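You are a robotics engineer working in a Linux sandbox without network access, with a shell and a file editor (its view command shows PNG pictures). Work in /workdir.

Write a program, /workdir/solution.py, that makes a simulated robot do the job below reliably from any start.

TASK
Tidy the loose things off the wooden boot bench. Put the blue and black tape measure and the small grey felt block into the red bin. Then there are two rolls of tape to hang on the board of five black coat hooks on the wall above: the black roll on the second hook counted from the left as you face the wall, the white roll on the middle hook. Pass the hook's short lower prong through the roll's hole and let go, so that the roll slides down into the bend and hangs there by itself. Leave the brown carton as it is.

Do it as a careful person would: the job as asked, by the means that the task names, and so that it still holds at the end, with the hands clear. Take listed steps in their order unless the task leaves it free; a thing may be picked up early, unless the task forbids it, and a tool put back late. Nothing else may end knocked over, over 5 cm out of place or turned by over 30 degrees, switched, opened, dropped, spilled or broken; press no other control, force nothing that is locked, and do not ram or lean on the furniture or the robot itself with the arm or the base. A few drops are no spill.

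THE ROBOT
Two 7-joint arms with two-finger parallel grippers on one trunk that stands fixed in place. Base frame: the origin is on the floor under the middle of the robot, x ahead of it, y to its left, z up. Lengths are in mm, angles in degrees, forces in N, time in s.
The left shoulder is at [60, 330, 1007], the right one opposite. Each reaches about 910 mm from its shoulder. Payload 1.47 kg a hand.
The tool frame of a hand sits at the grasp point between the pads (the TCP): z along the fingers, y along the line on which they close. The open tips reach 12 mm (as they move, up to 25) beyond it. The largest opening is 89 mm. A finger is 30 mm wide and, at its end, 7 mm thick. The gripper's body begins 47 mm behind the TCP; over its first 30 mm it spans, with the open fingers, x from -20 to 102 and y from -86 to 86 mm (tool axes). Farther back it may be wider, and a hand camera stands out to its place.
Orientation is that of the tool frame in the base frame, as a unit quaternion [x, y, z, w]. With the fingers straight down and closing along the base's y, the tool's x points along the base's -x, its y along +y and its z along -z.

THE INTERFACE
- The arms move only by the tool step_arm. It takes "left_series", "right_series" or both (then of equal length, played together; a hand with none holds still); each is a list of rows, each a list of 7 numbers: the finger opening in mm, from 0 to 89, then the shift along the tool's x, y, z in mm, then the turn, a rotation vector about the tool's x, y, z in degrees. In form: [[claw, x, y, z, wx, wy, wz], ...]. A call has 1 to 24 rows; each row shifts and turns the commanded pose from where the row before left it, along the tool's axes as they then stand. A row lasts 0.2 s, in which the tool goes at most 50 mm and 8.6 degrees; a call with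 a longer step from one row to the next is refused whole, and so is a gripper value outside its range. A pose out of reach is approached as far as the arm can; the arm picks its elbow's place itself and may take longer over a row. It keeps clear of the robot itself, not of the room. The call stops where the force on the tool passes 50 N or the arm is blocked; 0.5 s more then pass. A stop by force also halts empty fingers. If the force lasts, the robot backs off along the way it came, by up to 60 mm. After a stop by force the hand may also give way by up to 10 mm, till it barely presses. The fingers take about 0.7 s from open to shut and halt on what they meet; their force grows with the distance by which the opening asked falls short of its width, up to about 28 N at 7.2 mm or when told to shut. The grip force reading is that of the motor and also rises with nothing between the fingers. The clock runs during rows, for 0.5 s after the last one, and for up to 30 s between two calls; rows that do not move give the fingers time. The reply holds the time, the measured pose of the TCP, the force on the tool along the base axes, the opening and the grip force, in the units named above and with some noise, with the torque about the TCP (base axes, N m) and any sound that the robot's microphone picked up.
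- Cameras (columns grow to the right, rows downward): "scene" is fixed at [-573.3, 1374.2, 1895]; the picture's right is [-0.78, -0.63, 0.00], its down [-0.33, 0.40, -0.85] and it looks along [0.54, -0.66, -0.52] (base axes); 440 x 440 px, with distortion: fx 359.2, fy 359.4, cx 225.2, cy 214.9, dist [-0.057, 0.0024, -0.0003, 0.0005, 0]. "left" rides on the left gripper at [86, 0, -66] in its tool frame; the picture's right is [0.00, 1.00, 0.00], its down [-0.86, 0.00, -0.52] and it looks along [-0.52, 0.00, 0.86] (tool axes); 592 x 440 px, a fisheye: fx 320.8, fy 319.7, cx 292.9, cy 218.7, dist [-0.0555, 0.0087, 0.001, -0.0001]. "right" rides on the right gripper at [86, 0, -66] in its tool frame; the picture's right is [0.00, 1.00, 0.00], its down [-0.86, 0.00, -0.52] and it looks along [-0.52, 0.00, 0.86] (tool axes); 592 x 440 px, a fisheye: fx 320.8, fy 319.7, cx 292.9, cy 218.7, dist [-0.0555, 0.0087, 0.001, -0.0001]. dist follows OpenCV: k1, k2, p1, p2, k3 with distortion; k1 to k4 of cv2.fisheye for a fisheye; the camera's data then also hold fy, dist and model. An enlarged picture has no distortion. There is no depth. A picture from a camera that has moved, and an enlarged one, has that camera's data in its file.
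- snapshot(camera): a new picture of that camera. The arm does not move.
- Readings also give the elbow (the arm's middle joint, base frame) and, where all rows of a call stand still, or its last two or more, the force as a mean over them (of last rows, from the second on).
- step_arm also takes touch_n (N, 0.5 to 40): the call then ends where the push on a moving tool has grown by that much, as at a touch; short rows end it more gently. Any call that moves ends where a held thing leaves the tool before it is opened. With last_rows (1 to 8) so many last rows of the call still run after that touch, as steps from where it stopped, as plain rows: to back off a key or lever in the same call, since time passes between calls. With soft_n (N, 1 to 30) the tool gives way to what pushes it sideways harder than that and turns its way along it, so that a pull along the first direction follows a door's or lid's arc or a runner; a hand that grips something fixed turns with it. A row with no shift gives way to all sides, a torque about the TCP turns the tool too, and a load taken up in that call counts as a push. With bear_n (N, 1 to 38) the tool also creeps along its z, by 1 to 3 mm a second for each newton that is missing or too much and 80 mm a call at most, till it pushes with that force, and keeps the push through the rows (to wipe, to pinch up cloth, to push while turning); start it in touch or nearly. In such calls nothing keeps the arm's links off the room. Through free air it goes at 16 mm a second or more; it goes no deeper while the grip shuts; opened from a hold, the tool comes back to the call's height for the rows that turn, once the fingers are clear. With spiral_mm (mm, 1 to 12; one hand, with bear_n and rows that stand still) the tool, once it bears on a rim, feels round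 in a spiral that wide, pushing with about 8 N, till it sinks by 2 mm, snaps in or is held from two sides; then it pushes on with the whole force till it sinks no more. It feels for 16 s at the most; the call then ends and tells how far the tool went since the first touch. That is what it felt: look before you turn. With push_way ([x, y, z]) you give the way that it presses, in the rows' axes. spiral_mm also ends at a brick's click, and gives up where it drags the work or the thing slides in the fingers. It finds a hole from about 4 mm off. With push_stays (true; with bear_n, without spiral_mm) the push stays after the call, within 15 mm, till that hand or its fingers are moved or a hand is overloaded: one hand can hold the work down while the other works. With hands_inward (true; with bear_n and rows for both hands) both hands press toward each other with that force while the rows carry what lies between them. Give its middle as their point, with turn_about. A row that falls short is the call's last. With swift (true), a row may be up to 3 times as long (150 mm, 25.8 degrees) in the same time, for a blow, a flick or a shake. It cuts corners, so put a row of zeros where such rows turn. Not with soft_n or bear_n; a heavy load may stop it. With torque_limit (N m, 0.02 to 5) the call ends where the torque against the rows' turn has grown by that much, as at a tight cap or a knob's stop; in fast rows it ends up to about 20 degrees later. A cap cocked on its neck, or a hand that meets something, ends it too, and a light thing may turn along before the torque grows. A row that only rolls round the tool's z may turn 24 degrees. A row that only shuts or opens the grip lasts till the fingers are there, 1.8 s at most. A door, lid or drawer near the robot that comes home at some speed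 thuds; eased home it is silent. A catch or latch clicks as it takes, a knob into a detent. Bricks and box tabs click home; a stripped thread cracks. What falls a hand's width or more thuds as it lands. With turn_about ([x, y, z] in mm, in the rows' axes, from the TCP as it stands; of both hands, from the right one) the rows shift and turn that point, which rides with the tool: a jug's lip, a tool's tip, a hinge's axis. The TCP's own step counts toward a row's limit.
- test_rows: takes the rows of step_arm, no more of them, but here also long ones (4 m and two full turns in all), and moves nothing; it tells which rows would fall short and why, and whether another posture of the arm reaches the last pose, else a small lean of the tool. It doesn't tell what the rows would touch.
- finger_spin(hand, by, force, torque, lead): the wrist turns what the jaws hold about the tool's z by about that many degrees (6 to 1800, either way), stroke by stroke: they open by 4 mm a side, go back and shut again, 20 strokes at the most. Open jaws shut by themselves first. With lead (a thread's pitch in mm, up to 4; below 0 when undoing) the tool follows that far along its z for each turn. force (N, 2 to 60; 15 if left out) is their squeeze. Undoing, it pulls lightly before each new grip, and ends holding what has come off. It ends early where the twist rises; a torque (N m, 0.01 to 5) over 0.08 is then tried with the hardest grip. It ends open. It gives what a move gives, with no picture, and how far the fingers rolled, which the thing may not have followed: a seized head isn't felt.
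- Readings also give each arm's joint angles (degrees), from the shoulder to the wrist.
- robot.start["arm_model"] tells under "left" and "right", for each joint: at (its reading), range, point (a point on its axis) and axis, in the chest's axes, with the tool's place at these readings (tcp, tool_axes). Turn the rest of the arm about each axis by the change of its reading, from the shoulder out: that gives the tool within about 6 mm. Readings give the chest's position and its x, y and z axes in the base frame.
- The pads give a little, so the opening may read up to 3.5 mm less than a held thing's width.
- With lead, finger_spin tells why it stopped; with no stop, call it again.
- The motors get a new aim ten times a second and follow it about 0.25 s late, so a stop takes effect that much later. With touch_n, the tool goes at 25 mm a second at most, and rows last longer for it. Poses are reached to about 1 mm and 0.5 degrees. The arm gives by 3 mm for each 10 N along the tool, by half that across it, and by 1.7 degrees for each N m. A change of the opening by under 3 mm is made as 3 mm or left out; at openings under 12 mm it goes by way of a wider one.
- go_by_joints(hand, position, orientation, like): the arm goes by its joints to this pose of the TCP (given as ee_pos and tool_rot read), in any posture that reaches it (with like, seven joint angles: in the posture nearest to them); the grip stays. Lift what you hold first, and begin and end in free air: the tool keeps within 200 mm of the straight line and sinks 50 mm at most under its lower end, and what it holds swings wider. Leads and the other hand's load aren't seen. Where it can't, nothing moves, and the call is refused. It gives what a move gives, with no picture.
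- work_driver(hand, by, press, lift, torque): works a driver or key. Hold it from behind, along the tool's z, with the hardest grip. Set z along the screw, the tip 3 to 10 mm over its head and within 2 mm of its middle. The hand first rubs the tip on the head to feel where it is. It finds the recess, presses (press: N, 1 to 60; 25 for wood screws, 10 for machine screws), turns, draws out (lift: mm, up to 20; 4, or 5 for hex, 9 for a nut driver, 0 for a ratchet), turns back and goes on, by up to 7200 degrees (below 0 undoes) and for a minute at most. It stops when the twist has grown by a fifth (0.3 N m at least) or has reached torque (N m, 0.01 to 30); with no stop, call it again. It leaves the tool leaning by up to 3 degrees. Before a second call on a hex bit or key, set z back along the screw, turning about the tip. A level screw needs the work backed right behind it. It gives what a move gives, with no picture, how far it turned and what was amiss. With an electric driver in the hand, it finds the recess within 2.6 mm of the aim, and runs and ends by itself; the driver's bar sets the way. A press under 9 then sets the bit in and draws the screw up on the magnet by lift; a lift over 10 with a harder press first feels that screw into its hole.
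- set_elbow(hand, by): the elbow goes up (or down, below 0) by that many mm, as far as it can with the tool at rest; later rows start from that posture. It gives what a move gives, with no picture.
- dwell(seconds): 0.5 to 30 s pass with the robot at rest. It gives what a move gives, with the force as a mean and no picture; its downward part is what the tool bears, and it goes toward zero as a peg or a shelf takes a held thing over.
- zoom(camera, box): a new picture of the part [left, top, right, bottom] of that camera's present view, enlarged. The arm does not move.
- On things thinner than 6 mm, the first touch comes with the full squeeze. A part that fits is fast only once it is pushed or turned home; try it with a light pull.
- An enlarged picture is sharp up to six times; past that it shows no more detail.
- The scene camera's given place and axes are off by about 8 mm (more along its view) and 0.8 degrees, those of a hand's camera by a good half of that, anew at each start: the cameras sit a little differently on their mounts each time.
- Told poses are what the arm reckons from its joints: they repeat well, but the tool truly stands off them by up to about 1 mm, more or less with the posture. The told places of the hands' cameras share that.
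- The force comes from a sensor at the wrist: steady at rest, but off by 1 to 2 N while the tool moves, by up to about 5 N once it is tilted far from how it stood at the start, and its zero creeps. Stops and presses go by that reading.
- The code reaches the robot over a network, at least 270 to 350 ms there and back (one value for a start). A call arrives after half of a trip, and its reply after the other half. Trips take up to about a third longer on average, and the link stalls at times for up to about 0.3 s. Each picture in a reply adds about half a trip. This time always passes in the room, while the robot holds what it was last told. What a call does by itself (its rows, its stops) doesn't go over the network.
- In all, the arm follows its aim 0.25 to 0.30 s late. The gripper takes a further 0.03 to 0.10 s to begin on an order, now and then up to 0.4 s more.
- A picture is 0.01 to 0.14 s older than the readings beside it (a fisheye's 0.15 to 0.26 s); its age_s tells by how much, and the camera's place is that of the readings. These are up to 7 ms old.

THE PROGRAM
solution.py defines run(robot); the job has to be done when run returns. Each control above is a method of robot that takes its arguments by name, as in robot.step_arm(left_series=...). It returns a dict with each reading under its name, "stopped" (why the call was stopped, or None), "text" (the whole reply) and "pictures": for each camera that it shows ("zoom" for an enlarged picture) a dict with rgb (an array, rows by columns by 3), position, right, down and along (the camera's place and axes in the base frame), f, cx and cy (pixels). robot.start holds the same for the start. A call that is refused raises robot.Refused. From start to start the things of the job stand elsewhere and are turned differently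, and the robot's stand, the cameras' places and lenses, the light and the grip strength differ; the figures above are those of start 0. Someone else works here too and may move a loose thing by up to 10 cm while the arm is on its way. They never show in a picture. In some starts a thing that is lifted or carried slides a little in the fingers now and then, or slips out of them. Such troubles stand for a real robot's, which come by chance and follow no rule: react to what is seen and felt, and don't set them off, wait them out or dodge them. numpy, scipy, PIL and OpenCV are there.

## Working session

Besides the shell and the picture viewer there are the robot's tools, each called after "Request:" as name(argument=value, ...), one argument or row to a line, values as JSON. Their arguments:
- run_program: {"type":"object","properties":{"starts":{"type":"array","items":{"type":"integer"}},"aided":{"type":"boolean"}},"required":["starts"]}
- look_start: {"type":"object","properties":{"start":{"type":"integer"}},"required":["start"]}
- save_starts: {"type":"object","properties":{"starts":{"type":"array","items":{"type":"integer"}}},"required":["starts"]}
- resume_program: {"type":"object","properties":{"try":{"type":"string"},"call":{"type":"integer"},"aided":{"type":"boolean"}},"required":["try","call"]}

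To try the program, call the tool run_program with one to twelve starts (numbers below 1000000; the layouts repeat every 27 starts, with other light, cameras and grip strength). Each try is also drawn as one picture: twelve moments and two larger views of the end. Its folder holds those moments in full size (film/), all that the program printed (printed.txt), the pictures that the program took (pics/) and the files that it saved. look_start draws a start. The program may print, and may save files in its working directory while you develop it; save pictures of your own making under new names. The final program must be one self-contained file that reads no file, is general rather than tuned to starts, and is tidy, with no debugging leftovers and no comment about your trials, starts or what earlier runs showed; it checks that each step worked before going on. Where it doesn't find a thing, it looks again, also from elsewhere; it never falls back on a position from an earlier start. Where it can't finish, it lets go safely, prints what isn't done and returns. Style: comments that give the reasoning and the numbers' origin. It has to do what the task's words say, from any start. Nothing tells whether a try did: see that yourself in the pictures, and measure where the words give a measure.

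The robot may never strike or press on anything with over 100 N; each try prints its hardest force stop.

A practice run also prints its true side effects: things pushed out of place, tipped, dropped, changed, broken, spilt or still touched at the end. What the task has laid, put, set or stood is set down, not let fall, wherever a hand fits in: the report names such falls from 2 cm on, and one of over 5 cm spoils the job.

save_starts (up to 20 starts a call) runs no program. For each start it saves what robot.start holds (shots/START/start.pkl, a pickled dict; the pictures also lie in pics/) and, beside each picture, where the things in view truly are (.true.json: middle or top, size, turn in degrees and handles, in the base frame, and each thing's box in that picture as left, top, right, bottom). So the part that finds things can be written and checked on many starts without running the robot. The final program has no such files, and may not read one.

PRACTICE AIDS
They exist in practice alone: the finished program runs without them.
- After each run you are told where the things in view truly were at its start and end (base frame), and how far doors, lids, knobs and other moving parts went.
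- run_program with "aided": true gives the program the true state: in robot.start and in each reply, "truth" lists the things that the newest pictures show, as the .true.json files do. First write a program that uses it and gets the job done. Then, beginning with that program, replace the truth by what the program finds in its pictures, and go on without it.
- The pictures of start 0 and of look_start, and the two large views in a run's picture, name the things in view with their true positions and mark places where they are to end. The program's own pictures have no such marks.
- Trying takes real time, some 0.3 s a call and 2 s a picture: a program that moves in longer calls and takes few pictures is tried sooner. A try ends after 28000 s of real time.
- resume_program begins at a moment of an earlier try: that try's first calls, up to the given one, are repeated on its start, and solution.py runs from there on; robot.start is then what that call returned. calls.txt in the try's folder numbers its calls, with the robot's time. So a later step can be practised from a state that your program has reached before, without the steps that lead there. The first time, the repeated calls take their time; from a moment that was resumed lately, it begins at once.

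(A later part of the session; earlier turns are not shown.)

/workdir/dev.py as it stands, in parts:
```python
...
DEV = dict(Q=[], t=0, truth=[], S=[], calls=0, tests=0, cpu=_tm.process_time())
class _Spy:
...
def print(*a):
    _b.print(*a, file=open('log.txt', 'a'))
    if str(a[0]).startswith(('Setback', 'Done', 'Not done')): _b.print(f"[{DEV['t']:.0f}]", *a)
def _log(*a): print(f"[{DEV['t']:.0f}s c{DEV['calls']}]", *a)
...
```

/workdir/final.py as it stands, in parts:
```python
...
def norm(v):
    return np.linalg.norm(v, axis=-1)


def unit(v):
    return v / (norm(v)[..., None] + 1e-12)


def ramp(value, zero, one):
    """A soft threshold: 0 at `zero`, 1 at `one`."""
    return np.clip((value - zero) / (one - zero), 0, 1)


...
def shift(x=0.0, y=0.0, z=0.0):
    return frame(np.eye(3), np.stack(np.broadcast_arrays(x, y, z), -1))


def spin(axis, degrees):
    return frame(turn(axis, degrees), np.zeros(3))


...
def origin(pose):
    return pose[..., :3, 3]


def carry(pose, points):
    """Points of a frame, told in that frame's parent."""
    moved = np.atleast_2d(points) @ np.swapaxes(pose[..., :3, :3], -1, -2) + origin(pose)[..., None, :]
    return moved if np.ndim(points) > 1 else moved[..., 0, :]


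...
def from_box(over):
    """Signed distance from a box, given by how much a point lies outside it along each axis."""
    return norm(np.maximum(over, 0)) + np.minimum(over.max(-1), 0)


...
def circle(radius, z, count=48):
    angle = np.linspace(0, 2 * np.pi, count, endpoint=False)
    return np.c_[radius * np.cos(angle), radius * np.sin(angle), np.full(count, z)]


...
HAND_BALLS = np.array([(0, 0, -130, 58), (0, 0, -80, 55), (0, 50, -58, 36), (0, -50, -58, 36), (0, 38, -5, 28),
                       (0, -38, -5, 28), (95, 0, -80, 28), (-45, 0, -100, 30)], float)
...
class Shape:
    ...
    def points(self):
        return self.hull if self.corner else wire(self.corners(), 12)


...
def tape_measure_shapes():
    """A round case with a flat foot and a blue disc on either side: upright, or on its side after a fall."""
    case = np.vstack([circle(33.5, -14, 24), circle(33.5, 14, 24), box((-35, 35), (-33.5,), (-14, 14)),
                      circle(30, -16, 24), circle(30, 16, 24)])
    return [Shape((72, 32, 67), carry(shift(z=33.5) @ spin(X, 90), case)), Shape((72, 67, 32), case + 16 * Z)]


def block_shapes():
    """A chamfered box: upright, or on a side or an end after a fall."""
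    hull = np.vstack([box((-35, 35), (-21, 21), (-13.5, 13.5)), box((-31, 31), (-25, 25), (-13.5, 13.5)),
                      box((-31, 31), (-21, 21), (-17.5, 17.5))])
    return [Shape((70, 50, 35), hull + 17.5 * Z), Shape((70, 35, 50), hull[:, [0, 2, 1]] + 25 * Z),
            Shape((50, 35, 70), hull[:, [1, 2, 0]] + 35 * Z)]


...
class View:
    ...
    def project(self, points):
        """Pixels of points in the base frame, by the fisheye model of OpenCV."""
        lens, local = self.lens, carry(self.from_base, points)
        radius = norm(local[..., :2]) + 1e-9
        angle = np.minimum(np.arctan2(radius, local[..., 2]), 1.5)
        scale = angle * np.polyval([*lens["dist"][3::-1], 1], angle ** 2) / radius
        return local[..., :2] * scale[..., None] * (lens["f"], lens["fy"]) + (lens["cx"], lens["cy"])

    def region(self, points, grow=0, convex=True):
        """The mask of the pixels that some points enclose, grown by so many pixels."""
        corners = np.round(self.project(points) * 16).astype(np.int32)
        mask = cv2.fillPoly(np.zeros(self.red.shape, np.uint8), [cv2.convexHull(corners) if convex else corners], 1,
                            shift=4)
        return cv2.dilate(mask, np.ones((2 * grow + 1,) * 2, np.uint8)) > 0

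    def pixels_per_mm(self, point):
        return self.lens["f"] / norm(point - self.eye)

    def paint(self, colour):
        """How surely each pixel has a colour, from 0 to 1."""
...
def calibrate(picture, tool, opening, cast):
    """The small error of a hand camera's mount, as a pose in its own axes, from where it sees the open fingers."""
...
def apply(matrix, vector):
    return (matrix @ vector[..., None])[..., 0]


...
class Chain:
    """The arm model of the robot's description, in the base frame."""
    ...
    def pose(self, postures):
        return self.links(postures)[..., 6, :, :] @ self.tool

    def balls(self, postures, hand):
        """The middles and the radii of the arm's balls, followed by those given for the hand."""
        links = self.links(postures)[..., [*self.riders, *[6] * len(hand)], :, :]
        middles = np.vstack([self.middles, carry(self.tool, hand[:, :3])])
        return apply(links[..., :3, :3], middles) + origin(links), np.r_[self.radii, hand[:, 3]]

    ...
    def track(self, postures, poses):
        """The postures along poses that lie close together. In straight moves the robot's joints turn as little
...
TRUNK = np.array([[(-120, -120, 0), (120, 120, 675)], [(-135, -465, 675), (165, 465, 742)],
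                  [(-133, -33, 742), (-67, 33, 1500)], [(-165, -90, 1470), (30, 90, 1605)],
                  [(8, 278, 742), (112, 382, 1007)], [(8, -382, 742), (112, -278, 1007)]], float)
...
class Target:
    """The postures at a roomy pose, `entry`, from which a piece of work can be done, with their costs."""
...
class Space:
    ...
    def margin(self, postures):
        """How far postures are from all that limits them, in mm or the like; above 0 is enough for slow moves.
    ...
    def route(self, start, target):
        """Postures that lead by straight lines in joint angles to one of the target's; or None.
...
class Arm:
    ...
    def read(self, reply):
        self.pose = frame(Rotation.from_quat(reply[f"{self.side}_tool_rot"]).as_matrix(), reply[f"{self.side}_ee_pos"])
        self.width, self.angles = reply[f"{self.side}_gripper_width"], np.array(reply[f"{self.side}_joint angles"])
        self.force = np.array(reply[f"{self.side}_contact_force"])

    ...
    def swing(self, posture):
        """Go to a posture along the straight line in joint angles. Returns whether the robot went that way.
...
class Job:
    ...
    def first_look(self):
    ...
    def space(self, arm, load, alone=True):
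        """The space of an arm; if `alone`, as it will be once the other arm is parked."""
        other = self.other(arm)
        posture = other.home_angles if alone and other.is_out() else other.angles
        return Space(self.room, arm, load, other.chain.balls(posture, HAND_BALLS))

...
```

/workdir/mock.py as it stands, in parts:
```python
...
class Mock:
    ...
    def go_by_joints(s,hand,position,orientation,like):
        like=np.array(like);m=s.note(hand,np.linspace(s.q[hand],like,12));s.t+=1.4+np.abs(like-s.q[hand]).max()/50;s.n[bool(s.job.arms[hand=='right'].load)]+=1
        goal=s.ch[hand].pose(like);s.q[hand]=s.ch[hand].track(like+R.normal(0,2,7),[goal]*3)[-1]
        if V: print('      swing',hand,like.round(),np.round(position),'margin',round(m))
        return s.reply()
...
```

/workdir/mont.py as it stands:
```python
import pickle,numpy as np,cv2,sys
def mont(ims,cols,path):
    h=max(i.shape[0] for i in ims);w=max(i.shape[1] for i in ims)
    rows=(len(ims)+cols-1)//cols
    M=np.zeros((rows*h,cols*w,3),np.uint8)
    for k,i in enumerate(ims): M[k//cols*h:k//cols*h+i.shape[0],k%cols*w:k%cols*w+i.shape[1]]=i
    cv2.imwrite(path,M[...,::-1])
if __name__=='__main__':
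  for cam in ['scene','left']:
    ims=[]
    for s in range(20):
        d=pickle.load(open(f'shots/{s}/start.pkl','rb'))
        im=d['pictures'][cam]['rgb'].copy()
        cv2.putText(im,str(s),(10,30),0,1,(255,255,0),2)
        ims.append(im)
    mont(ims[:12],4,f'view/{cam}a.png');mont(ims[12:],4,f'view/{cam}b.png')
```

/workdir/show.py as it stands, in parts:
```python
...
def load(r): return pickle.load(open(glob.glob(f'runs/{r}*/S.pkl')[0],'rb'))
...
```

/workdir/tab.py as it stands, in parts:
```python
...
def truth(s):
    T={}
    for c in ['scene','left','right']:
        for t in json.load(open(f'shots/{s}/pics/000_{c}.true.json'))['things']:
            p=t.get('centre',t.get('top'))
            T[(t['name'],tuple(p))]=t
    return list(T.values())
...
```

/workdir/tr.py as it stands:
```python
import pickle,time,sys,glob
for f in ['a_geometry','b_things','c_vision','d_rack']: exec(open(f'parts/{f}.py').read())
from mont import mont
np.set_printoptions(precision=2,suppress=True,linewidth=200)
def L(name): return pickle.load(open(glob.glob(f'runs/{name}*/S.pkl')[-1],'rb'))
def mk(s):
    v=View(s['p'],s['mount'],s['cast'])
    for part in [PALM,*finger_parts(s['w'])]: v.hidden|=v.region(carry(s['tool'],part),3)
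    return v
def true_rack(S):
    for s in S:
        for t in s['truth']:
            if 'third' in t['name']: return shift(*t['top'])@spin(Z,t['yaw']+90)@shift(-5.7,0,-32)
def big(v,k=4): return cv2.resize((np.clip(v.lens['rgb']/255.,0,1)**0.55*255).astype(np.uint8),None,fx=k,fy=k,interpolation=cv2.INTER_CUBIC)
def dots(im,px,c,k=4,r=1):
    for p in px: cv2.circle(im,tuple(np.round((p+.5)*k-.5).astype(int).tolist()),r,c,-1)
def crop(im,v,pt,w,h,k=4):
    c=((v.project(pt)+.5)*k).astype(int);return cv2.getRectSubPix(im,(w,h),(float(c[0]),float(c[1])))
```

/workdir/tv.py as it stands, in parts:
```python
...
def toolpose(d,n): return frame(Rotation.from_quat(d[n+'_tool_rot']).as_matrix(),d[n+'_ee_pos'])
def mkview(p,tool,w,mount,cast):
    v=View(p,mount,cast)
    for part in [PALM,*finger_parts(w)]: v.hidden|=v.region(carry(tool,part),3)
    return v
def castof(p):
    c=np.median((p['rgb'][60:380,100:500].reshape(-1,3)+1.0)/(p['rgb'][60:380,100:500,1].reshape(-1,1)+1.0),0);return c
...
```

View /workdir/view/a.png

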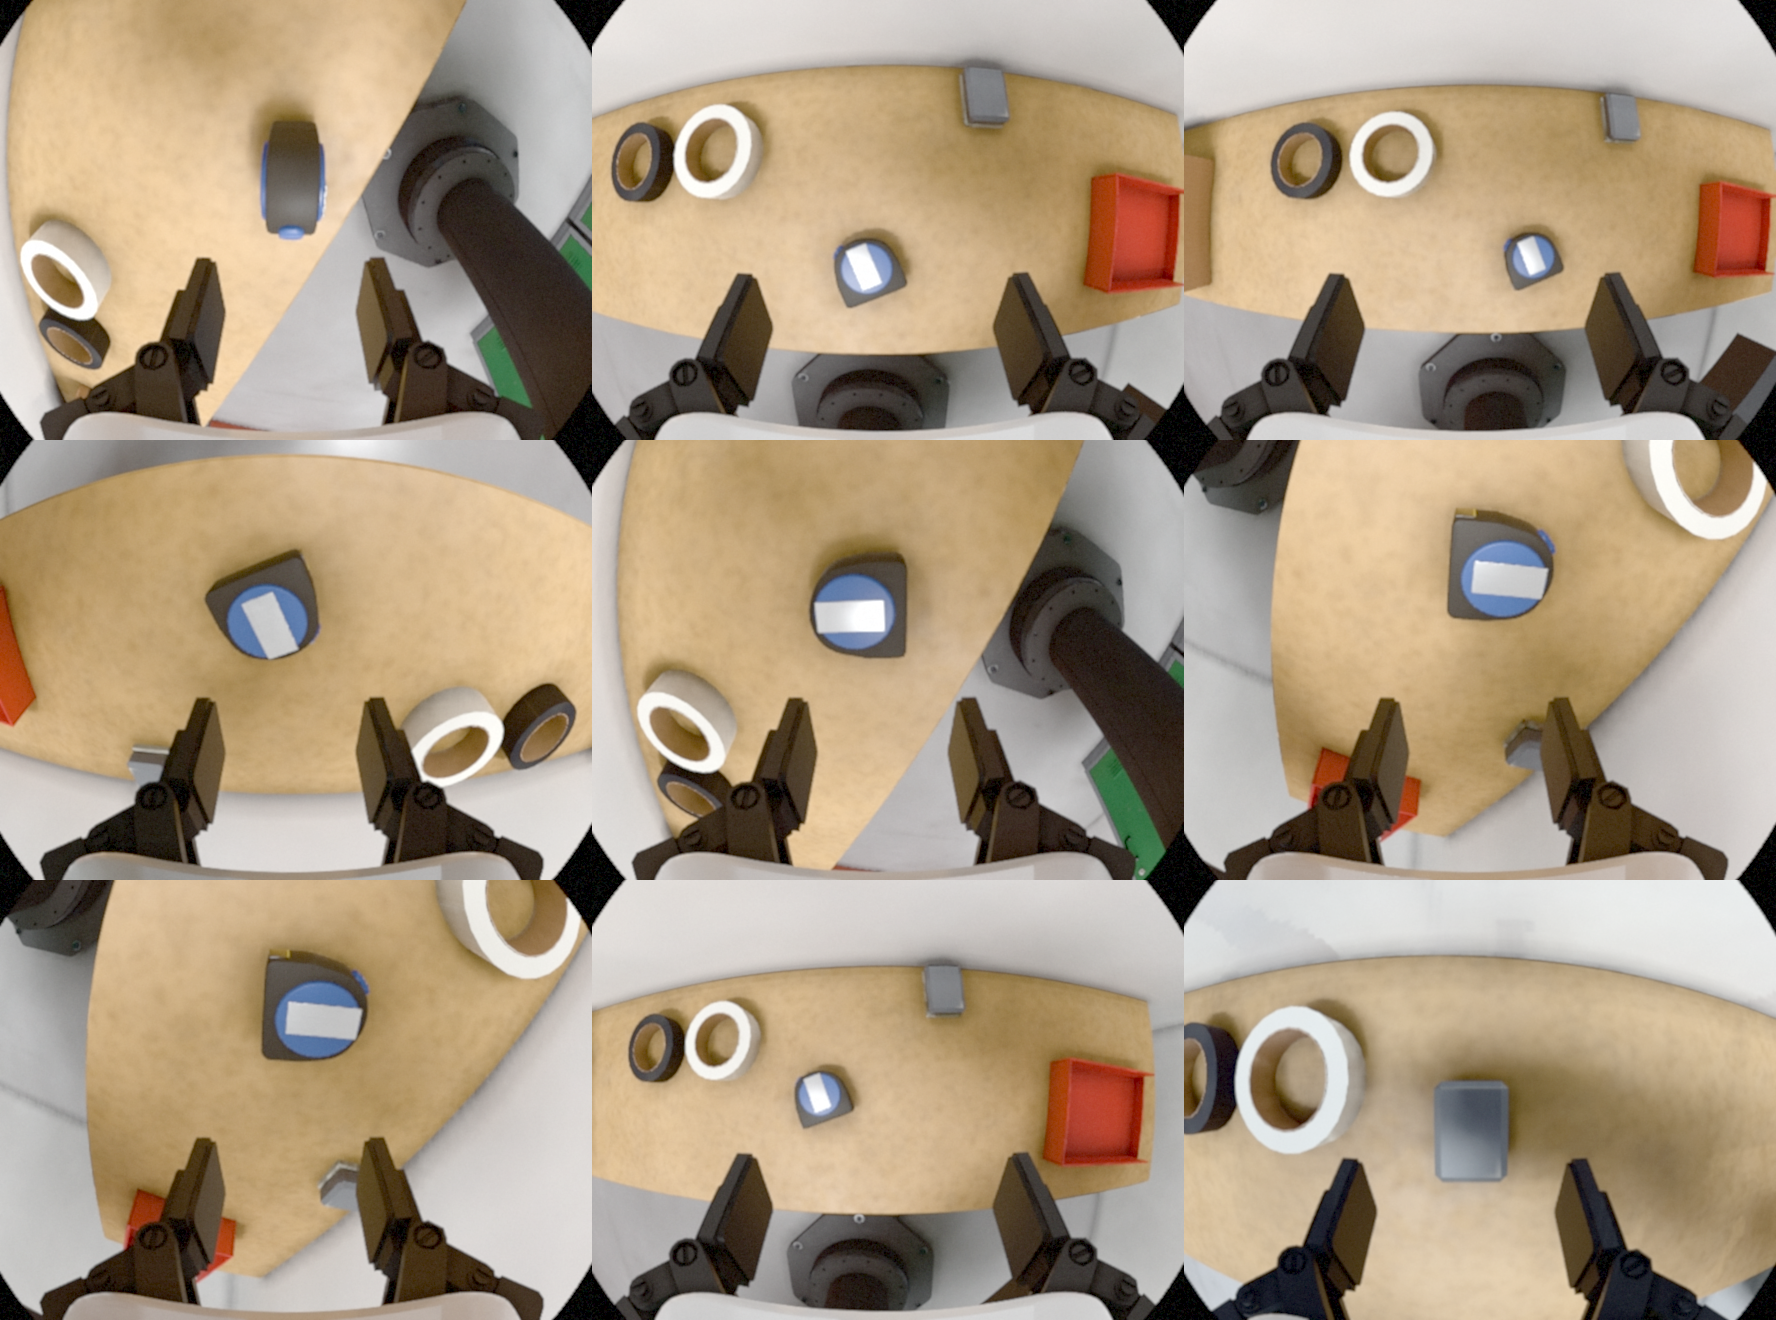

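```bash
cd /workdir && cat tab.py | head -20; cat > t.py <<'E'
exec(open('tr.py').read())
import json
rows=[]
def add(v,truth,tag):
    for t in truth:
        if t['name'] not in('tape measure','felt block'): continue
        c=np.array(t['centre'])
        if c[2]>520: continue
        sh=tape_measure_shapes() if t['name']=='tape measure' else block_shapes()
        fallen=t.get('tilt',0)>10
        if fallen: pts=c+np.vstack([circle(28,12)]) if t['name']=='tape measure' else c+circle(16,10)
        else: pts=carry(shift(c[0],c[1],c[2]-sh[0].size[2]/2)@spin(Z,t['yaw']),sh[0].hull)
        r=v.region(pts); n=r.sum()
        if n<30 or (r&~v.hidden).sum()<0.9*n: continue
        px=v.project(pts)
        if px.min()<0 or px[:,0].max()>591 or px[:,1].max()>439: continue
        w=v.warmth[r]; ppm=v.pixels_per_mm(c)
        rows.append((t['name'],fallen,norm(c-v.eye),np.percentile(w,0.5),np.percentile(w,3),np.median(w),np.median(v.level[r]),v.paint('blue')[r].sum()/ppm**2,ramp(w,-0.45,-0.65).sum()/ppm**2,tag))
for f in sorted(glob.glob('runs/*/S.pkl')):
    try: S=pickle.load(open(f,'rb'))
    except Exception as e: print(f,e);continue
    for k,s in enumerate(S):
        if not isinstance(s,dict) or 'cast' not in s or 'truth' not in s or 'w' not in s or k<2: continue
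        add(mk(s),s['truth'],f"{f.split('/')[1]}#{k}")
from tab import truth
exec(open('tv.py').read().split("if __name__")[0])
for s in range(27):
    d=pickle.load(open(f'shots/{s}/start.pkl','rb'))
    for n in('left','right'):
        p=d['pictures'][n];tool=toolpose(d,n);w=d[n+'_gripper_width'];cast=castof(p)
        add(mkview(p,tool,w,calibrate(p,tool,w,cast),cast),truth(s),f'{s}{n}')
pickle.dump(rows,open('rows.pkl','wb'))
for name in('tape measure','felt block'):
  for fallen in(False,True):
    for lo,hi in((0,260),(260,450),(450,700),(700,2000)):
        R=np.array([r[3:9] for r in rows if r[0]==name and r[1]==fallen and lo<=r[2]<hi])
        if len(R): print(name,fallen,lo,len(R),'\n',np.percentile(R,[0,5,50,95,100],axis=0).T.round(2).tolist())
E
python t.py
```

```text
import json,pickle,glob,numpy as np,sys
def truth(s):
    T={}
    for c in ['scene','left','right']:
        for t in json.load(open(f'shots/{s}/pics/000_{c}.true.json'))['things']:
            p=t.get('centre',t.get('top'))
            T[(t['name'],tuple(p))]=t
    return list(T.values())
if __name__=='__main__':
  for s in range(40):
    d=pickle.load(open(f'shots/{s}/start.pkl','rb'))
    print(s,'chest',d['chest position'],'L',d['left_ee_pos'],'R',d['right_ee_pos'],d['pictures']['left']['rgb'].shape,d['pictures']['left']['f'],d['pictures']['scene']['rgb'].shape,d['pictures']['scene']['f'])
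    print('    ',' | '.join(f"{t['name'][:6] if t['name']!='tape measure' else 'TM'} {[int(x) for x in t.get('centre',t.get('top'))]} {int(t['yaw'])}"+(f" t{t['tilt']}" if t.get('tilt',0)>1 else '') for t in sorted(truth(s),key=lambda t:t['name'])))
tape measure False 0 98 
 [[-1.6, -1.4, -1.08, -0.95, -0.11], [-1.45, -1.26, -0.85, -0.59, -0.11], [-0.08, 0.06, 0.14, 0.6, 0.63], [0.09, 0.12, 0.27, 0.35, 0.66], [0.0, 130.21, 201.81, 534.22, 1174.38], [0.0, 90.05, 154.79, 464.01, 1106.5]]
tape measure False 260 21 
 [[-1.34, -1.25, -1.11, -1.07, -1.02], [-1.09, -1.08, -0.96, -0.91, -0.89], [0.17, 0.19, 0.21, 1.42, 1.59], [0.11, 0.12, 0.17, 0.19, 0.19], [304.43, 378.52, 523.72, 555.76, 559.8], [230.25, 337.9, 421.37, 457.37, 457.68]]
tape measure False 450 34 
 [[-1.24, -1.21, -1.08, -0.99, -0.88], [-1.14, -1.11, -0.98, -0.86, -0.73], [0.16, 0.16, 0.28, 0.41, 0.42], [0.07, 0.11, 0.22, 0.23, 0.24], [402.38, 439.6, 527.95, 911.33, 1059.61], [272.6, 316.69, 383.0, 709.74, 873.86]]
tape measure False 700 54 
 [[-1.05, -0.98, -0.83, -0.6, -0.47], [-0.94, -0.85, -0.72, -0.38, -0.36], [-0.05, -0.01, 0.14, 0.31, 0.49], [0.19, 0.25, 0.32, 0.38, 0.4], [108.84, 135.52, 537.31, 1152.39, 1355.93], [5.1, 32.3, 294.61, 706.75, 924.03]]
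tape measure True 0 9 
 [[-1.12, -1.12, -1.07, -1.05, -1.05], [-1.09, -1.09, -1.04, -1.0, -1.0], [-0.47, -0.46, -0.16, -0.12, -0.11], [0.59, 0.6, 0.69, 0.77, 0.78], [1064.15, 1074.2, 1138.43, 1260.95, 1314.59], [989.95, 997.11, 1060.04, 1109.32, 1112.92]]
tape measure True 260 7 
 [[-1.06, -1.04, -0.91, -0.71, -0.69], [-0.98, -0.98, -0.9, -0.68, -0.66], [-0.33, -0.33, -0.28, -0.22, -0.22], [0.63, 0.68, 1.01, 1.24, 1.26], [720.35, 798.26, 1060.83, 1278.53, 1310.38], [377.88, 431.78, 780.11, 1047.77, 1084.41]]
tape measure True 450 3 
 [[-0.88, -0.87, -0.8, -0.77, -0.77], [-0.85, -0.85, -0.76, -0.75, -0.75], [-0.32, -0.32, -0.29, -0.28, -0.27], [0.81, 0.83, 1.01, 1.15, 1.16], [880.02, 881.5, 894.85, 1021.12, 1035.15], [523.09, 525.04, 542.6, 623.9, 632.94]]
felt block False 0 86 
 [[-0.33, -0.19, -0.18, -0.12, -0.11], [-0.3, -0.18, -0.17, -0.12, -0.11], [-0.17, -0.16, -0.16, -0.1, -0.1], [0.48, 0.74, 0.77, 0.91, 1.03], [0.0, 0.0, 0.0, 0.0, 62.49], [0.0, 0.0, 0.0, 0.0, 0.0]]
felt block False 260 101 
 [[-0.19, -0.19, -0.12, -0.1, -0.1], [-0.19, -0.19, -0.11, -0.1, -0.1], [-0.17, -0.16, -0.06, 0.07, 0.11], [0.55, 0.6, 0.79, 0.87, 0.98], [0.0, 0.0, 0.0, 0.0, 0.0], [0.0, 0.0, 0.0, 0.0, 0.0]]
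felt block False 450 11 
 [[-0.14, -0.13, -0.11, -0.09, -0.09], [-0.13, -0.13, -0.11, -0.08, -0.08], [-0.09, -0.09, 0.19, 0.26, 0.27], [0.48, 0.49, 0.65, 0.91, 0.93], [0.0, 0.0, 0.0, 0.0, 0.0], [0.0, 0.0, 0.0, 0.0, 0.0]]
felt block False 700 55 
 [[-0.19, -0.18, -0.15, -0.11, -0.1], [-0.18, -0.17, -0.14, -0.11, -0.09], [-0.12, -0.11, -0.06, 0.04, 0.15], [0.76, 0.77, 0.84, 0.93, 0.94], [0.0, 0.0, 0.0, 0.0, 0.0], [0.0, 0.0, 0.0, 0.0, 0.0]]
felt block True 0 4 
 [[-0.31, -0.29, -0.12, 0.04, 0.07], [-0.26, -0.24, -0.12, 0.05, 0.08], [-0.19, -0.18, -0.08, 0.07, 0.09], [0.67, 0.69, 0.85, 1.38, 1.46], [0.0, 0.0, 0.0, 3.83, 4.51], [0.0, 0.0, 0.0, 0.0, 0.0]]
felt block True 260 22 
 [[-0.31, -0.15, -0.13, 0.27, 0.3], [-0.25, -0.13, -0.12, 0.27, 0.3], [-0.2, -0.11, 0.05, 0.38, 0.4], [0.52, 0.55, 0.7, 1.01, 1.06], [0.0, 0.0, 0.0, 0.0, 3.1], [0.0, 0.0, 0.0, 0.0, 0.0]]
felt block True 450 49 
 [[-0.19, -0.18, -0.14, -0.12, -0.08], [-0.18, -0.18, -0.13, -0.12, -0.08], [-0.11, -0.05, -0.0, 0.07, 0.09], [0.5, 0.54, 0.92, 1.0, 1.01], [0.0, 0.0, 0.0, 0.0, 0.0], [0.0, 0.0, 0.0, 0.0, 0.0]]
felt block True 700 16 
 [[-0.17, -0.16, -0.15, -0.15, -0.14], [-0.16, -0.16, -0.14, -0.14, -0.14], [0.07, 0.07, 0.08, 0.1, 0.1], [0.81, 0.81, 0.87, 0.91, 0.91], [0.0, 0.0, 0.0, 0.0, 0.0], [0.0, 0.0, 0.0, 0.0, 0.0]]
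```

```bash
cd /workdir && grep -h "SWING FAILED" runs/*/log.txt | cut -c1-260; grep -h refused runs/01[89]*/log.txt | cut -c1-300; cat > t.py <<'E'
exec(open('final.py').read())
import pickle,glob
np.set_printoptions(precision=0,suppress=True,linewidth=200)
d=pickle.load(open('shots/1/start.pkl','rb'))
C={s:Chain(d,s) for s in('left','right')}
def info(side,q):
    ch=C[side];m,r=ch.balls(np.array(q,float),HAND_BALLS)
    tt=from_box(np.maximum(TRUNK[:,0]-m[:,None],m[:,None]-TRUNK[:,1]))-r[:,None]
    tt[:4,4:]=999
    g=lambda a,b:(norm(m[a][:,None]-m[b][None])-r[a][:,None]-r[b][None]).min()
    return f"elbow {m[5]} wrist {m[12]} tcp {origin(ch.pose(np.array(q,float)))} trunk {tt.min(0)} w-up {g(slice(12,None),slice(0,6)):.0f} h-fore {g(slice(16,None),slice(6,12)):.0f}"
for s,q in [('left',[20,-89,22,141,101,-70,-120]),('left',[0,-90,-37,135,85,-43,-125]),('left',[44,-70,-9,144,30,7,-78]),('right',[91,74,-142,111,-146,-32,-151]),('left',[33,-51,7,132,89,-42,-80])]:
    print(s,q,info(s,q))
print(C['left'].low,C['left'].high)
E
python t.py; cat runs/019_start22/calls.txt | sed -n 125,135p | cut -c1-400
```

```text
[172s c85] SWING FAILED left [ 45. -12.  -8. 123.  78. -15. -40.] -> [ 33. -51.   7. 132.  89. -42. -80.] now [ 45. -12.  -8. 123.  78. -15. -40.] margin -20 links 174@15 hand 57 slack 49 | end margin -20 links 208@15 hand 60 slack 49
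[172s c85] SWING FAILED left [ 45. -12.  -8. 123.  78. -15. -40.] -> [  20.  -89.   22.  141.  101.  -70. -120.] now [ 45. -12.  -8. 123.  78. -15. -40.] margin -8 links 174@15 hand 57 slack 25 | end margin 52 links 370@15 hand 209 slack 25
[181s c88] SWING FAILED left [ 14. -48.  30. 125.  87. -46. -70.] -> [  20.  -89.   22.  141.  101.  -70. -120.] now [-152.  -77.  -24.  155.   98.  109.  -69.] margin -20 links 310@15 hand 170 slack 25 | end margin -20 links 370@15 hand 209 slack 25
[203s c100] SWING FAILED left [  -1.  -92.  -11.  137.  100.  -47. -126.] -> [  -0.  -90.  -37.  135.   85.  -43. -125.] now [-67. -45. -29. 141.  94.  25. -99.] margin -20 links 230@15 hand 90 slack 24 | end margin -20 links 230@15 hand 93 slack 26
[78s c39] SWING FAILED left [ 58. -64. -17. 128.   9.  46. -96.] -> [ 44. -70.  -9. 144.  30.   7. -78.] now [  28.  -68.   -3.  140.   64.   18. -103.] margin -20 links 278@15 hand 177 slack 37 | end margin -20 links 312@15 hand 177 slack 37
[78s c39] SWING FAILED left [ 58. -64. -17. 128.   9.  46. -96.] -> [ 29. -76.  -2. 160.  51. -33. -60.] now [  28.  -68.   -3.  140.   64.   18. -103.] margin -10 links 278@15 hand 176 slack 21 | end margin 54 links 367@5 hand 209 slack 21
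[246s c130] SWING FAILED right [ 100.   47. -128.  135. -156.  -18. -152.] -> [  91.   74. -142.  111. -146.  -32. -151.] now [ -1. -13.  28. 118.  86. -77. -54.] margin -20 links 175@13 hand 44 slack 19 | end margin -20 links 220@15 hand 65 slack 24
   refused go_by_joints it found no way there; nothing moved
left [20, -89, 22, 141, 101, -70, -120] elbow [-226.  398. 1055.] wrist [ -24.  234. 1281.] tcp [  76.  455. 1379.] trunk [308. 213. 163. 162.  99. 540.] w-up 171 h-fore 62
left [0, -90, -37, 135, 85, -43, -125] elbow [-233.  350. 1058.] wrist [ -17.  526. 1262.] tcp [  32.  782. 1236.] trunk [307. 213. 179. 425. 110. 580.] w-up 210 h-fore 88
left [44, -70, -9, 144, 30, 7, -78] elbow [-129.  504. 1158.] wrist [ 155.  352. 1298.] tcp [ 332.  207. 1424.] trunk [315. 213. 200. 207.  95. 602.] w-up 212 h-fore 119
right [91, 74, -142, 111, -146, -32, -151] elbow [  99.  -56. 1119.] wrist [ 334. -155. 1369.] tcp [ 455. -383. 1330.] trunk [326. 213.  56. 181. 303. 113.] w-up 203 h-fore 97
left [33, -51, 7, 132, 89, -42, -80] elbow [-116.  419. 1230.] wrist [ 153.  222. 1321.] tcp [ 381.  317. 1405.] trunk [311. 213. 195. 150. 113. 550.] w-up 210 h-fore 89
[-175. -116. -175.   -3. -175.  -95. -175.] [175. 118. 175. 181. 175. 178. 175.]
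125 231.7 s go_by_joints
126 232.8 s step_arm
127 234.5 s step_arm
128 234.9 s snapshot
129 239.0 s go_by_joints
130 245.9 s go_by_joints
131 247.6 s go_by_joints
132 249.5 s go_by_joints
133 250.6 s step_arm
134 250.9 s snapshot
135 253.2 s step_arm
```

```bash
cd /workdir && cat runs/01[89]*/swings.txt | awk '{print $5}' | sort -n | uniq -c | tr '\n' ';'; cat build.sh; cat ed.py; grep -n "c8[0-9]\|c9[0-9]\|c10[0-3]" runs/018_start1/log.txt | cut -c1-200
cat > x_sw.py <<'E'
def run(robot):
    robot=_Spy(robot); job=Job(robot); job.first_look(); arm=job.arms[0]
    def raw(q,tag=''):
        q=np.array(q,float); goal=arm.chain.pose(q); a=arm.angles; t=DEV['t']
        try:
            r=robot.go_by_joints(hand='left',position=origin(goal).tolist(),like=q.tolist(),orientation=Rotation.from_matrix(goal[:3,:3]).as_quat().tolist())
            arm.read(r); _log(tag,a.round(),'->',q,'now',arm.angles.round(),'off',np.abs(arm.angles-q).max().round(),'dt',round(DEV['t']-t,1), r['text'][:150].replace('\n',' '))
        except robot.Refused as e: _log(tag,a.round(),'->',q,'REFUSED')
        return np.abs(arm.angles-q).max()<12
    def goto(q):
        q=np.array(q,float)
        for _ in range(4):
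            if np.abs(arm.angles-q).max()<8: return
            arm.refused.clear()
            sp=job.space(arm,None,False); route=sp.route(arm.angles,Target(arm.chain.pose(q),q[None],np.zeros(1)))
            if route is None: _log('no route');return
            all(arm.swing(p) for p in route)
    for rep in range(2):
        goto([45,-12,-8,123,78,-15,-40]); raw([33,-51,7,132,89,-42,-80],'E')
        goto([14,-48,30,125,87,-46,-70]); raw([20,-89,22,141,101,-70,-120],'A')
        goto([-1,-92,-11,137,100,-47,-126]); raw([0,-90,-37,135,85,-43,-125],'B')
        goto([58,-64,-17,128,9,46,-96]); raw([44,-70,-9,144,30,7,-78],'C')
E
./build.sh x_sw.py
```

```text
     17 0;     40 1;     37 2;     23 3;     12 4;      8 5;      4 7;      2 8;      1 34;      1 40;      1 51;      1 69;      1 80;      1 179;      1 232;#!/bin/bash
cd /workdir; cat parts/*.py > final.py
if [ "$1" = final ]; then cp final.py solution.py; else cat final.py dev.py $1 > solution.py; fi
python -c "import ast;ast.parse(open('solution.py').read())" && wc -l final.py
def sub(path, pairs):
    path=path if '/' in path or path.endswith('.py') else __import__('glob').glob(f'parts/{path}_*.py')[0]
    s=open(path).read()
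    for a,b in pairs:
        assert s.count(a)==1,(path,a,s.count(a))
        s=s.replace(a,b)
    open(path,'w').write(s)
def between(path,a,b,new):
    path=path if '/' in path or path.endswith('.py') else __import__('glob').glob(f'parts/{path}_*.py')[0]
    s=open(path).read();i=s.index(a);j=s.index(b,i) if b else len(s)
    open(path,'w').write(s[:i]+new+s[j:])
1584 final.py
```

Request:
run_program(
  starts=[1],
)

```text
start 1: the program ran to its end; ended at 93 s after 40 calls; force stops 0; side effects: none; picture: runs/020_start1/film.png
truly, at the start (base frame, mm): tape measure middle [421.0, -97.0, 493.0], turned -38.0 degrees; parts bin middle [477.0, -421.0, 490.0], turned -112.0 degrees; felt block middle [459.0, 41.0, 477.0], turned 88.0 degrees; tape roll middle [590.0, 250.0, 480.0], turned -90.0 degrees; second coat hooks hook top [645.0, 240.0, 1568.0], turned -90.0 degrees; tape roll middle [590.0, 110.0, 480.0], turned -90.0 degrees; third coat hooks hook top [645.0, 100.0, 1568.0], turned -90.0 degrees
truly, at the end (base frame, mm): tape measure middle [421.0, -97.0, 493.0], turned -38.0 degrees; parts bin middle [477.0, -421.0, 490.0], turned -112.0 degrees; felt block middle [459.0, 41.0, 477.0], turned 88.0 degrees; tape roll middle [590.0, 250.0, 480.0], turned -90.0 degrees; second coat hooks hook top [645.0, 240.0, 1568.0], turned -90.0 degrees; tape roll middle [590.0, 110.0, 480.0], turned -90.0 degrees; third coat hooks hook top [645.0, 100.0, 1568.0], turned -90.0 degrees
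```

```bash
cd /workdir && cat runs/020_start1/log.txt | cut -c1-330
```

```text
[0s c0] look#1 wall 696.8 -0.0 
[0s c0] look#1 wall 698.9 -0.0 
   refused go_by_joints it found no way there; nothing moved
[9s c5] E [ 49. -12. -12. 124.  76. -16. -39.] -> [ 33. -51.   7. 132.  89. -42. -80.] REFUSED
[19s c8] A [ 14. -48.  30. 125.  87. -45. -70.] -> [  20.  -89.   22.  141.  101.  -70. -120.] now [-153.  -76.  -23.  154.   98.  111.  -68.] off 181.0 dt 5.8 time: 18.8 left_ee_pos: [76.0, 455.2, 1379.4] left_tool_rot: [0.502, 0.209, 0.775, -0.321] left_contact_force: [0.2, 0.1, -0.3] left_moment: [0.0, -0.
[27s c11] SWING FAILED left [-81. -45.  -3. 139.  94.  39. -89.] -> [ -41.  -68.   -7.  138.   97.   -4. -107.] now [-66. -53. -27. 137. -82. -37.  65.] margin -20 links 321@6 hand 347 slack 42 | end margin -20 links 321@6 hand 384 slack 43
[27s c11] SWING FAILED left [-81. -45.  -3. 139.  94.  39. -89.] -> [  -1.  -92.  -11.  137.  100.  -47. -126.] now [-66. -53. -27. 137. -82. -37.  65.] margin -8 links 268@6 hand 347 slack 24 | end margin 63 links 271@5 hand 482 slack 24
[39s c16] B [  -1.  -92.  -11.  137.  100.  -47. -126.] -> [   0.  -90.  -37.  135.   85.  -43. -125.] now [ -66.  -45.  -30.  141.   96.   26. -101.] off 68.0 dt 2.6 time: 38.8 left_ee_pos: [31.9, 781.5, 1235.1] left_tool_rot: [0.536, 0.439, 0.668, -0.272] left_contact_force: [0.2, -0.1, 0.0] left_moment: [-0.02, 0
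[50s c21] C [ 58. -64. -17. 128.   9.  46. -96.] -> [ 44. -70.  -9. 144.  30.   7. -78.] now [   7.  -67.    1.  138.   81.   36. -111.] off 51.0 dt 2.4 time: 49.8 left_ee_pos: [331.5, 207.5, 1423.9] left_tool_rot: [0.48, -0.427, 0.766, 0.02] left_contact_force: [0.0, -0.2, -0.1] left_moment: [-0.08, 0
   refused go_by_joints it found no way there; nothing moved
[54s c24] E [ 46. -12.  -9. 122.  81. -15. -43.] -> [ 33. -51.   7. 132.  89. -42. -80.] REFUSED
[64s c27] A [ 13. -48.  30. 125.  87. -45. -70.] -> [  20.  -89.   22.  141.  101.  -70. -120.] now [-153.  -76.  -23.  154.   98.  110.  -68.] off 180.0 dt 5.3 time: 63.5 left_ee_pos: [75.9, 455.3, 1379.3] left_tool_rot: [0.501, 0.207, 0.776, -0.321] left_contact_force: [0.1, -0.1, -0.3] left_moment: [-0.02, 
[72s c30] SWING FAILED left [-79. -49.  -7. 144.  84.  79. -88.] -> [ -40.  -70.   -9.  140.   92.   16. -107.] now [-37. -58. -34. 134. -90. -33.  57.] margin -20 links 314@6 hand 287 slack 38 | end margin -20 links 314@6 hand 337 slack 41
[72s c30] SWING FAILED left [-79. -49.  -7. 144.  84.  79. -88.] -> [  -1.  -92.  -11.  137.  100.  -47. -126.] now [-37. -58. -34. 134. -90. -33.  57.] margin -5 links 268@6 hand 287 slack 24 | end margin 63 links 271@5 hand 482 slack 24
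[83s c35] B [  -1.  -92.  -11.  137.  100.  -47. -126.] -> [   0.  -90.  -37.  135.   85.  -43. -125.] now [ -66.  -45.  -30.  141.   95.   26. -101.] off 69.0 dt 2.7 time: 83.2 left_ee_pos: [31.0, 781.5, 1235.5] left_tool_rot: [0.537, 0.437, 0.667, -0.274] left_contact_force: [0.2, -0.2, 0.0] left_moment: [-0.03, 0
[93s c40] C [ 58. -64. -17. 128.   9.  46. -96.] -> [ 44. -70.  -9. 144.  30.   7. -78.] now [   7.  -67.    1.  138.   80.   35. -111.] off 50.0 dt 2.5 time: 92.9 left_ee_pos: [331.3, 207.1, 1424.2] left_tool_rot: [0.481, -0.427, 0.765, 0.018] left_contact_force: [0.1, -0.1, 0.1] left_moment: [-0.05, 
```

```bash
cd /workdir && cat > t.py <<'E'
exec(open('final.py').read())
import pickle,glob
np.set_printoptions(precision=3,suppress=True,linewidth=200)
d=pickle.load(open('shots/1/start.pkl','rb'))
C={s:Chain(d,s) for s in('left','right')}
def jac(ch,q):
    links=ch.links(np.array(q,float));tool,axes=links[6]@ch.tool,apply(links[:,:3,:3],ch.axes)
    lev=origin(tool)-apply(links[:,:3,:3],ch.points)-origin(links)
    return np.c_[np.cross(axes,lev)/300,axes]
def info(side,q):
    ch=C[side];q=np.array(q,float);J=jac(ch,q);u,s,vt=np.linalg.svd(J)
    m,r=ch.balls(q,HAND_BALLS);L=ch.links(q)
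    el=carry(L[2],ch.points[3]);wr=carry(L[4],ch.points[4]);sh=ch.shoulder
    ax=unit(wr-sh);e=el-sh;e=unit(e-ax*(e@ax))
    return np.r_[s[-1],e,el-sh,wr-sh],u[:,-1]
F=[('left',[20,-89,22,141,101,-70,-120]),('left',[0,-90,-37,135,85,-43,-125]),('left',[44,-70,-9,144,30,7,-78]),('right',[91,74,-142,111,-146,-32,-151]),('left',[33,-51,7,132,89,-42,-80]),('left',[-41,-68,-7,138,97,-4,-107]),('left',[-40,-70,-9,140,92,16,-107])]
for s,q in F: print(s,q,*info(s,q))
G=[]
for f in glob.glob('runs/0[12][089]_*/Q.pkl'):
    if f<'runs/018':continue
    Q=pickle.load(open(f,'rb'))
    for (c0,n0,a),(c,n,b) in zip(Q,Q[1:]):
        if n=='go_by_joints':
            s=max(('left','right'),key=lambda s:np.abs(np.subtract(a[s+'_joint angles'],b[s+'_joint angles'])).max())
            G.append((info(s,b[s+'_joint angles'])[0][0],s,np.round(b[s+'_joint angles']).astype(int).tolist()))
G.sort();print(len(G),np.percentile([g[0] for g in G],[0,5,25,50,75,100]))
for g in G[:15]: print(g)
print([g[1:] for g in G if abs(abs(g[2][4])-90)<15])
E
python t.py
```

```text
left [20, -89, 22, 141, 101, -70, -120] [   0.386   -0.89     0.413   -0.191 -281.208   81.418   53.783 -108.005  -91.551  305.641] [ 0.629  0.244  0.151  0.038 -0.352 -0.609  0.157]
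left [0, -90, -37, 135, 85, -43, -125] [   0.199   -0.957   -0.174   -0.231 -292.99    31.56    41.941 -105.524  210.316  279.117] [ 0.555 -0.41   0.21  -0.028 -0.257 -0.633 -0.113]
left [44, -70, -9, 144, 30, 7, -78] [   0.358   -0.731    0.664    0.159 -179.601  184.825  148.937   69.82     1.397  314.748] [ 0.206 -0.05  -0.153  0.072 -0.76  -0.102  0.581]
right [91, 74, -142, 111, -146, -32, -151] [  0.34   -0.335   0.929  -0.157  27.652 270.756 120.587 243.703 150.577 369.934] [ 0.213 -0.185  0.205 -0.093 -0.686  0.132  0.618]
left [33, -51, 7, 132, 89, -42, -80] [   0.197   -0.764    0.543    0.349 -166.952  100.773  224.88    85.116 -107.433  353.185] [-0.743 -0.072  0.271  0.005  0.286  0.536  0.02 ]
left [-41, -68, -7, 138, 97, -4, -107] [   0.055   -0.728   -0.674    0.125 -194.471 -160.602  158.072    4.943   59.073  346.026] [-0.603  0.036  0.092  0.132 -0.255  0.513  0.53 ]
left [-40, -70, -9, 140, 92, 16, -107] [   0.175   -0.737   -0.666    0.114 -202.586 -159.298  148.937   -5.3     63.347  335.639] [-0.717  0.104  0.081  0.012  0.267  0.628  0.047]
172 [0.025 0.099 0.205 0.309 0.363 0.512]
(np.float64(0.025032761456543935), 'left', [45, -12, -8, 123, 78, -15, -40])
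(np.float64(0.03829010874614401), 'left', [14, -24, -12, 139, 78, -15, -94])
(np.float64(0.056014348412399134), 'right', [94, 33, -87, 149, -80, -12, -129])
(np.float64(0.06890738521872491), 'right', [111, 32, -102, 170, 99, 4, -85])
(np.float64(0.06937841382142947), 'right', [82, 15, -128, 153, 110, 1, -80])
(np.float64(0.06995769627668776), 'right', [48, 40, -31, 150, 86, 1, -76])
(np.float64(0.08030872614984652), 'left', [-49, 17, 12, 113, 44, -8, -65])
(np.float64(0.08124255489608949), 'left', [-10, -85, 15, 137, 98, -19, -107])
(np.float64(0.08271305518383218), 'right', [115, 15, -131, 153, 132, -13, -90])
(np.float64(0.11198912128364438), 'left', [18, 0, 20, 131, -28, 7, -13])
(np.float64(0.1158784488568747), 'left', [13, -8, 67, 164, 23, 20, 58])
(np.float64(0.11633796641563632), 'left', [28, -30, 12, 125, 81, -30, -53])
(np.float64(0.11966882302195883), 'left', [24, -50, -6, 148, 69, -26, -83])
(np.float64(0.12104092465286057), 'right', [116, 30, -104, 174, 133, 4, -73])
(np.float64(0.12482610552828387), 'right', [51, 40, -77, 152, -102, -24, -139])
[('left', [45, -12, -8, 123, 78, -15, -40]), ('left', [14, -24, -12, 139, 78, -15, -94]), ('right', [94, 33, -87, 149, -80, -12, -129]), ('right', [111, 32, -102, 170, 99, 4, -85]), ('right', [48, 40, -31, 150, 86, 1, -76]), ('left', [-10, -85, 15, 137, 98, -19, -107]), ('left', [28, -30, 12, 125, 81, -30, -53]), ('right', [51, 40, -77, 152, -102, -24, -139]), ('left', [81, 43, -40, 156, 86, 12, 24]), ('left', [-24, -74, 14, 134, 90, 17, -92]), ('right', [-74, -48, 99, 99, 78, -46, -29]), ('right', [63, 20, -136, 157, 87, 22, -92]), ('left', [70, 58, -38, 130, 98, 22, -14]), ('left', [14, -48, 30, 125, 87, -46, -70]), ('left', [-67, -45, -29, 141, 94, 25, -99]), ('right', [56, 56, -43, 140, 86, 28, -132]), ('left', [-1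, -92, -11, 137, 100, -47, -126]), ('right', [-59, -38, 87, 101, 100, -72, -73]), ('left', [-77, -61, 96, 132, 99, 32, -4]), ('left', [-63, -50, 76, 125, 83, 30, -1]), ('right', [-29, -29, 55, 109, 96, -72, -64]), ('right', [50, 53, -33, 146, 89, 36, -10]), ('left', [44, 66, -37, 134, 84, 42, 97]), ('right', [12, 5, -2, 128, -91, 44, -130]), ('right', [-1, -13, 28, 118, 86, -77, -54]), ('right', [76, 62, -63, 122, 76, 46, 99]), ('left', [-152, -77, -24, 155, 98, 109, -69]), ('left', [-34, -63, 12, 131, 76, 49, -73]), ('left', [-94, -67, 107, 132, 85, 53, 4])]
```

```bash
cd /workdir && python - <<'E'
s=open('x_sw.py').read()
s=s[:s.index("    for rep in range(2)")]+'''
    def family(q,steps,ds):
        q=np.array(q,float);pose=arm.chain.pose(q);out=[];prev=None;ch=arm.chain
        for _ in range(steps):
            L=ch.links(q);tool,axes=L[6]@ch.tool,apply(L[:,:3,:3],ch.axes)
            J=np.c_[np.cross(axes,origin(tool)-apply(L[:,:3,:3],ch.points)-origin(L))/300,axes]
            n=np.linalg.svd(J)[0][:,-1]
            n=n*np.sign(n@prev) if prev is not None else n*np.sign(n[0])
            prev=n;q=ch.track(q+ds*n,[pose,pose])[-1];out.append(q)
        return out
    for name,q in (('B',[0,-90,-37,135,85,-43,-125]),('C',[44,-70,-9,144,30,7,-78])):
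        F=family(q,7,-12)[::-1]+[np.array(q,float)]+family(q,6,12)
        sp=job.space(arm,None,False)
        goto(F[0])
        for p in F:
            m=sp.margin(p)
            if m>10: raw(p.round(1),f'{name} m{m:.0f}')
'''
s=s.replace(", r['text'][:150].replace('\\n',' '))",")")
open('x_sw.py','w').write(s)
E
./build.sh x_sw.py
```

```text
1584 final.py
```

Request:
run_program(
  starts=[1],
)

```text
start 1: the program ran to its end; ended at 52 s after 35 calls; force stops 0; side effects: none; picture: runs/021_start1/film.png
truly, at the start (base frame, mm): tape measure middle [421.0, -97.0, 493.0], turned -38.0 degrees; parts bin middle [477.0, -421.0, 490.0], turned -112.0 degrees; felt block middle [459.0, 41.0, 477.0], turned 88.0 degrees; tape roll middle [590.0, 250.0, 480.0], turned -90.0 degrees; second coat hooks hook top [645.0, 240.0, 1568.0], turned -90.0 degrees; tape roll middle [590.0, 110.0, 480.0], turned -90.0 degrees; third coat hooks hook top [645.0, 100.0, 1568.0], turned -90.0 degrees
truly, at the end (base frame, mm): tape measure middle [421.0, -97.0, 493.0], turned -38.0 degrees; parts bin middle [477.0, -421.0, 490.0], turned -112.0 degrees; felt block middle [459.0, 41.0, 477.0], turned 88.0 degrees; tape roll middle [590.0, 250.0, 480.0], turned -90.0 degrees; second coat hooks hook top [645.0, 240.0, 1568.0], turned -90.0 degrees; tape roll middle [590.0, 110.0, 480.0], turned -90.0 degrees; third coat hooks hook top [645.0, 100.0, 1568.0], turned -90.0 degrees
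```

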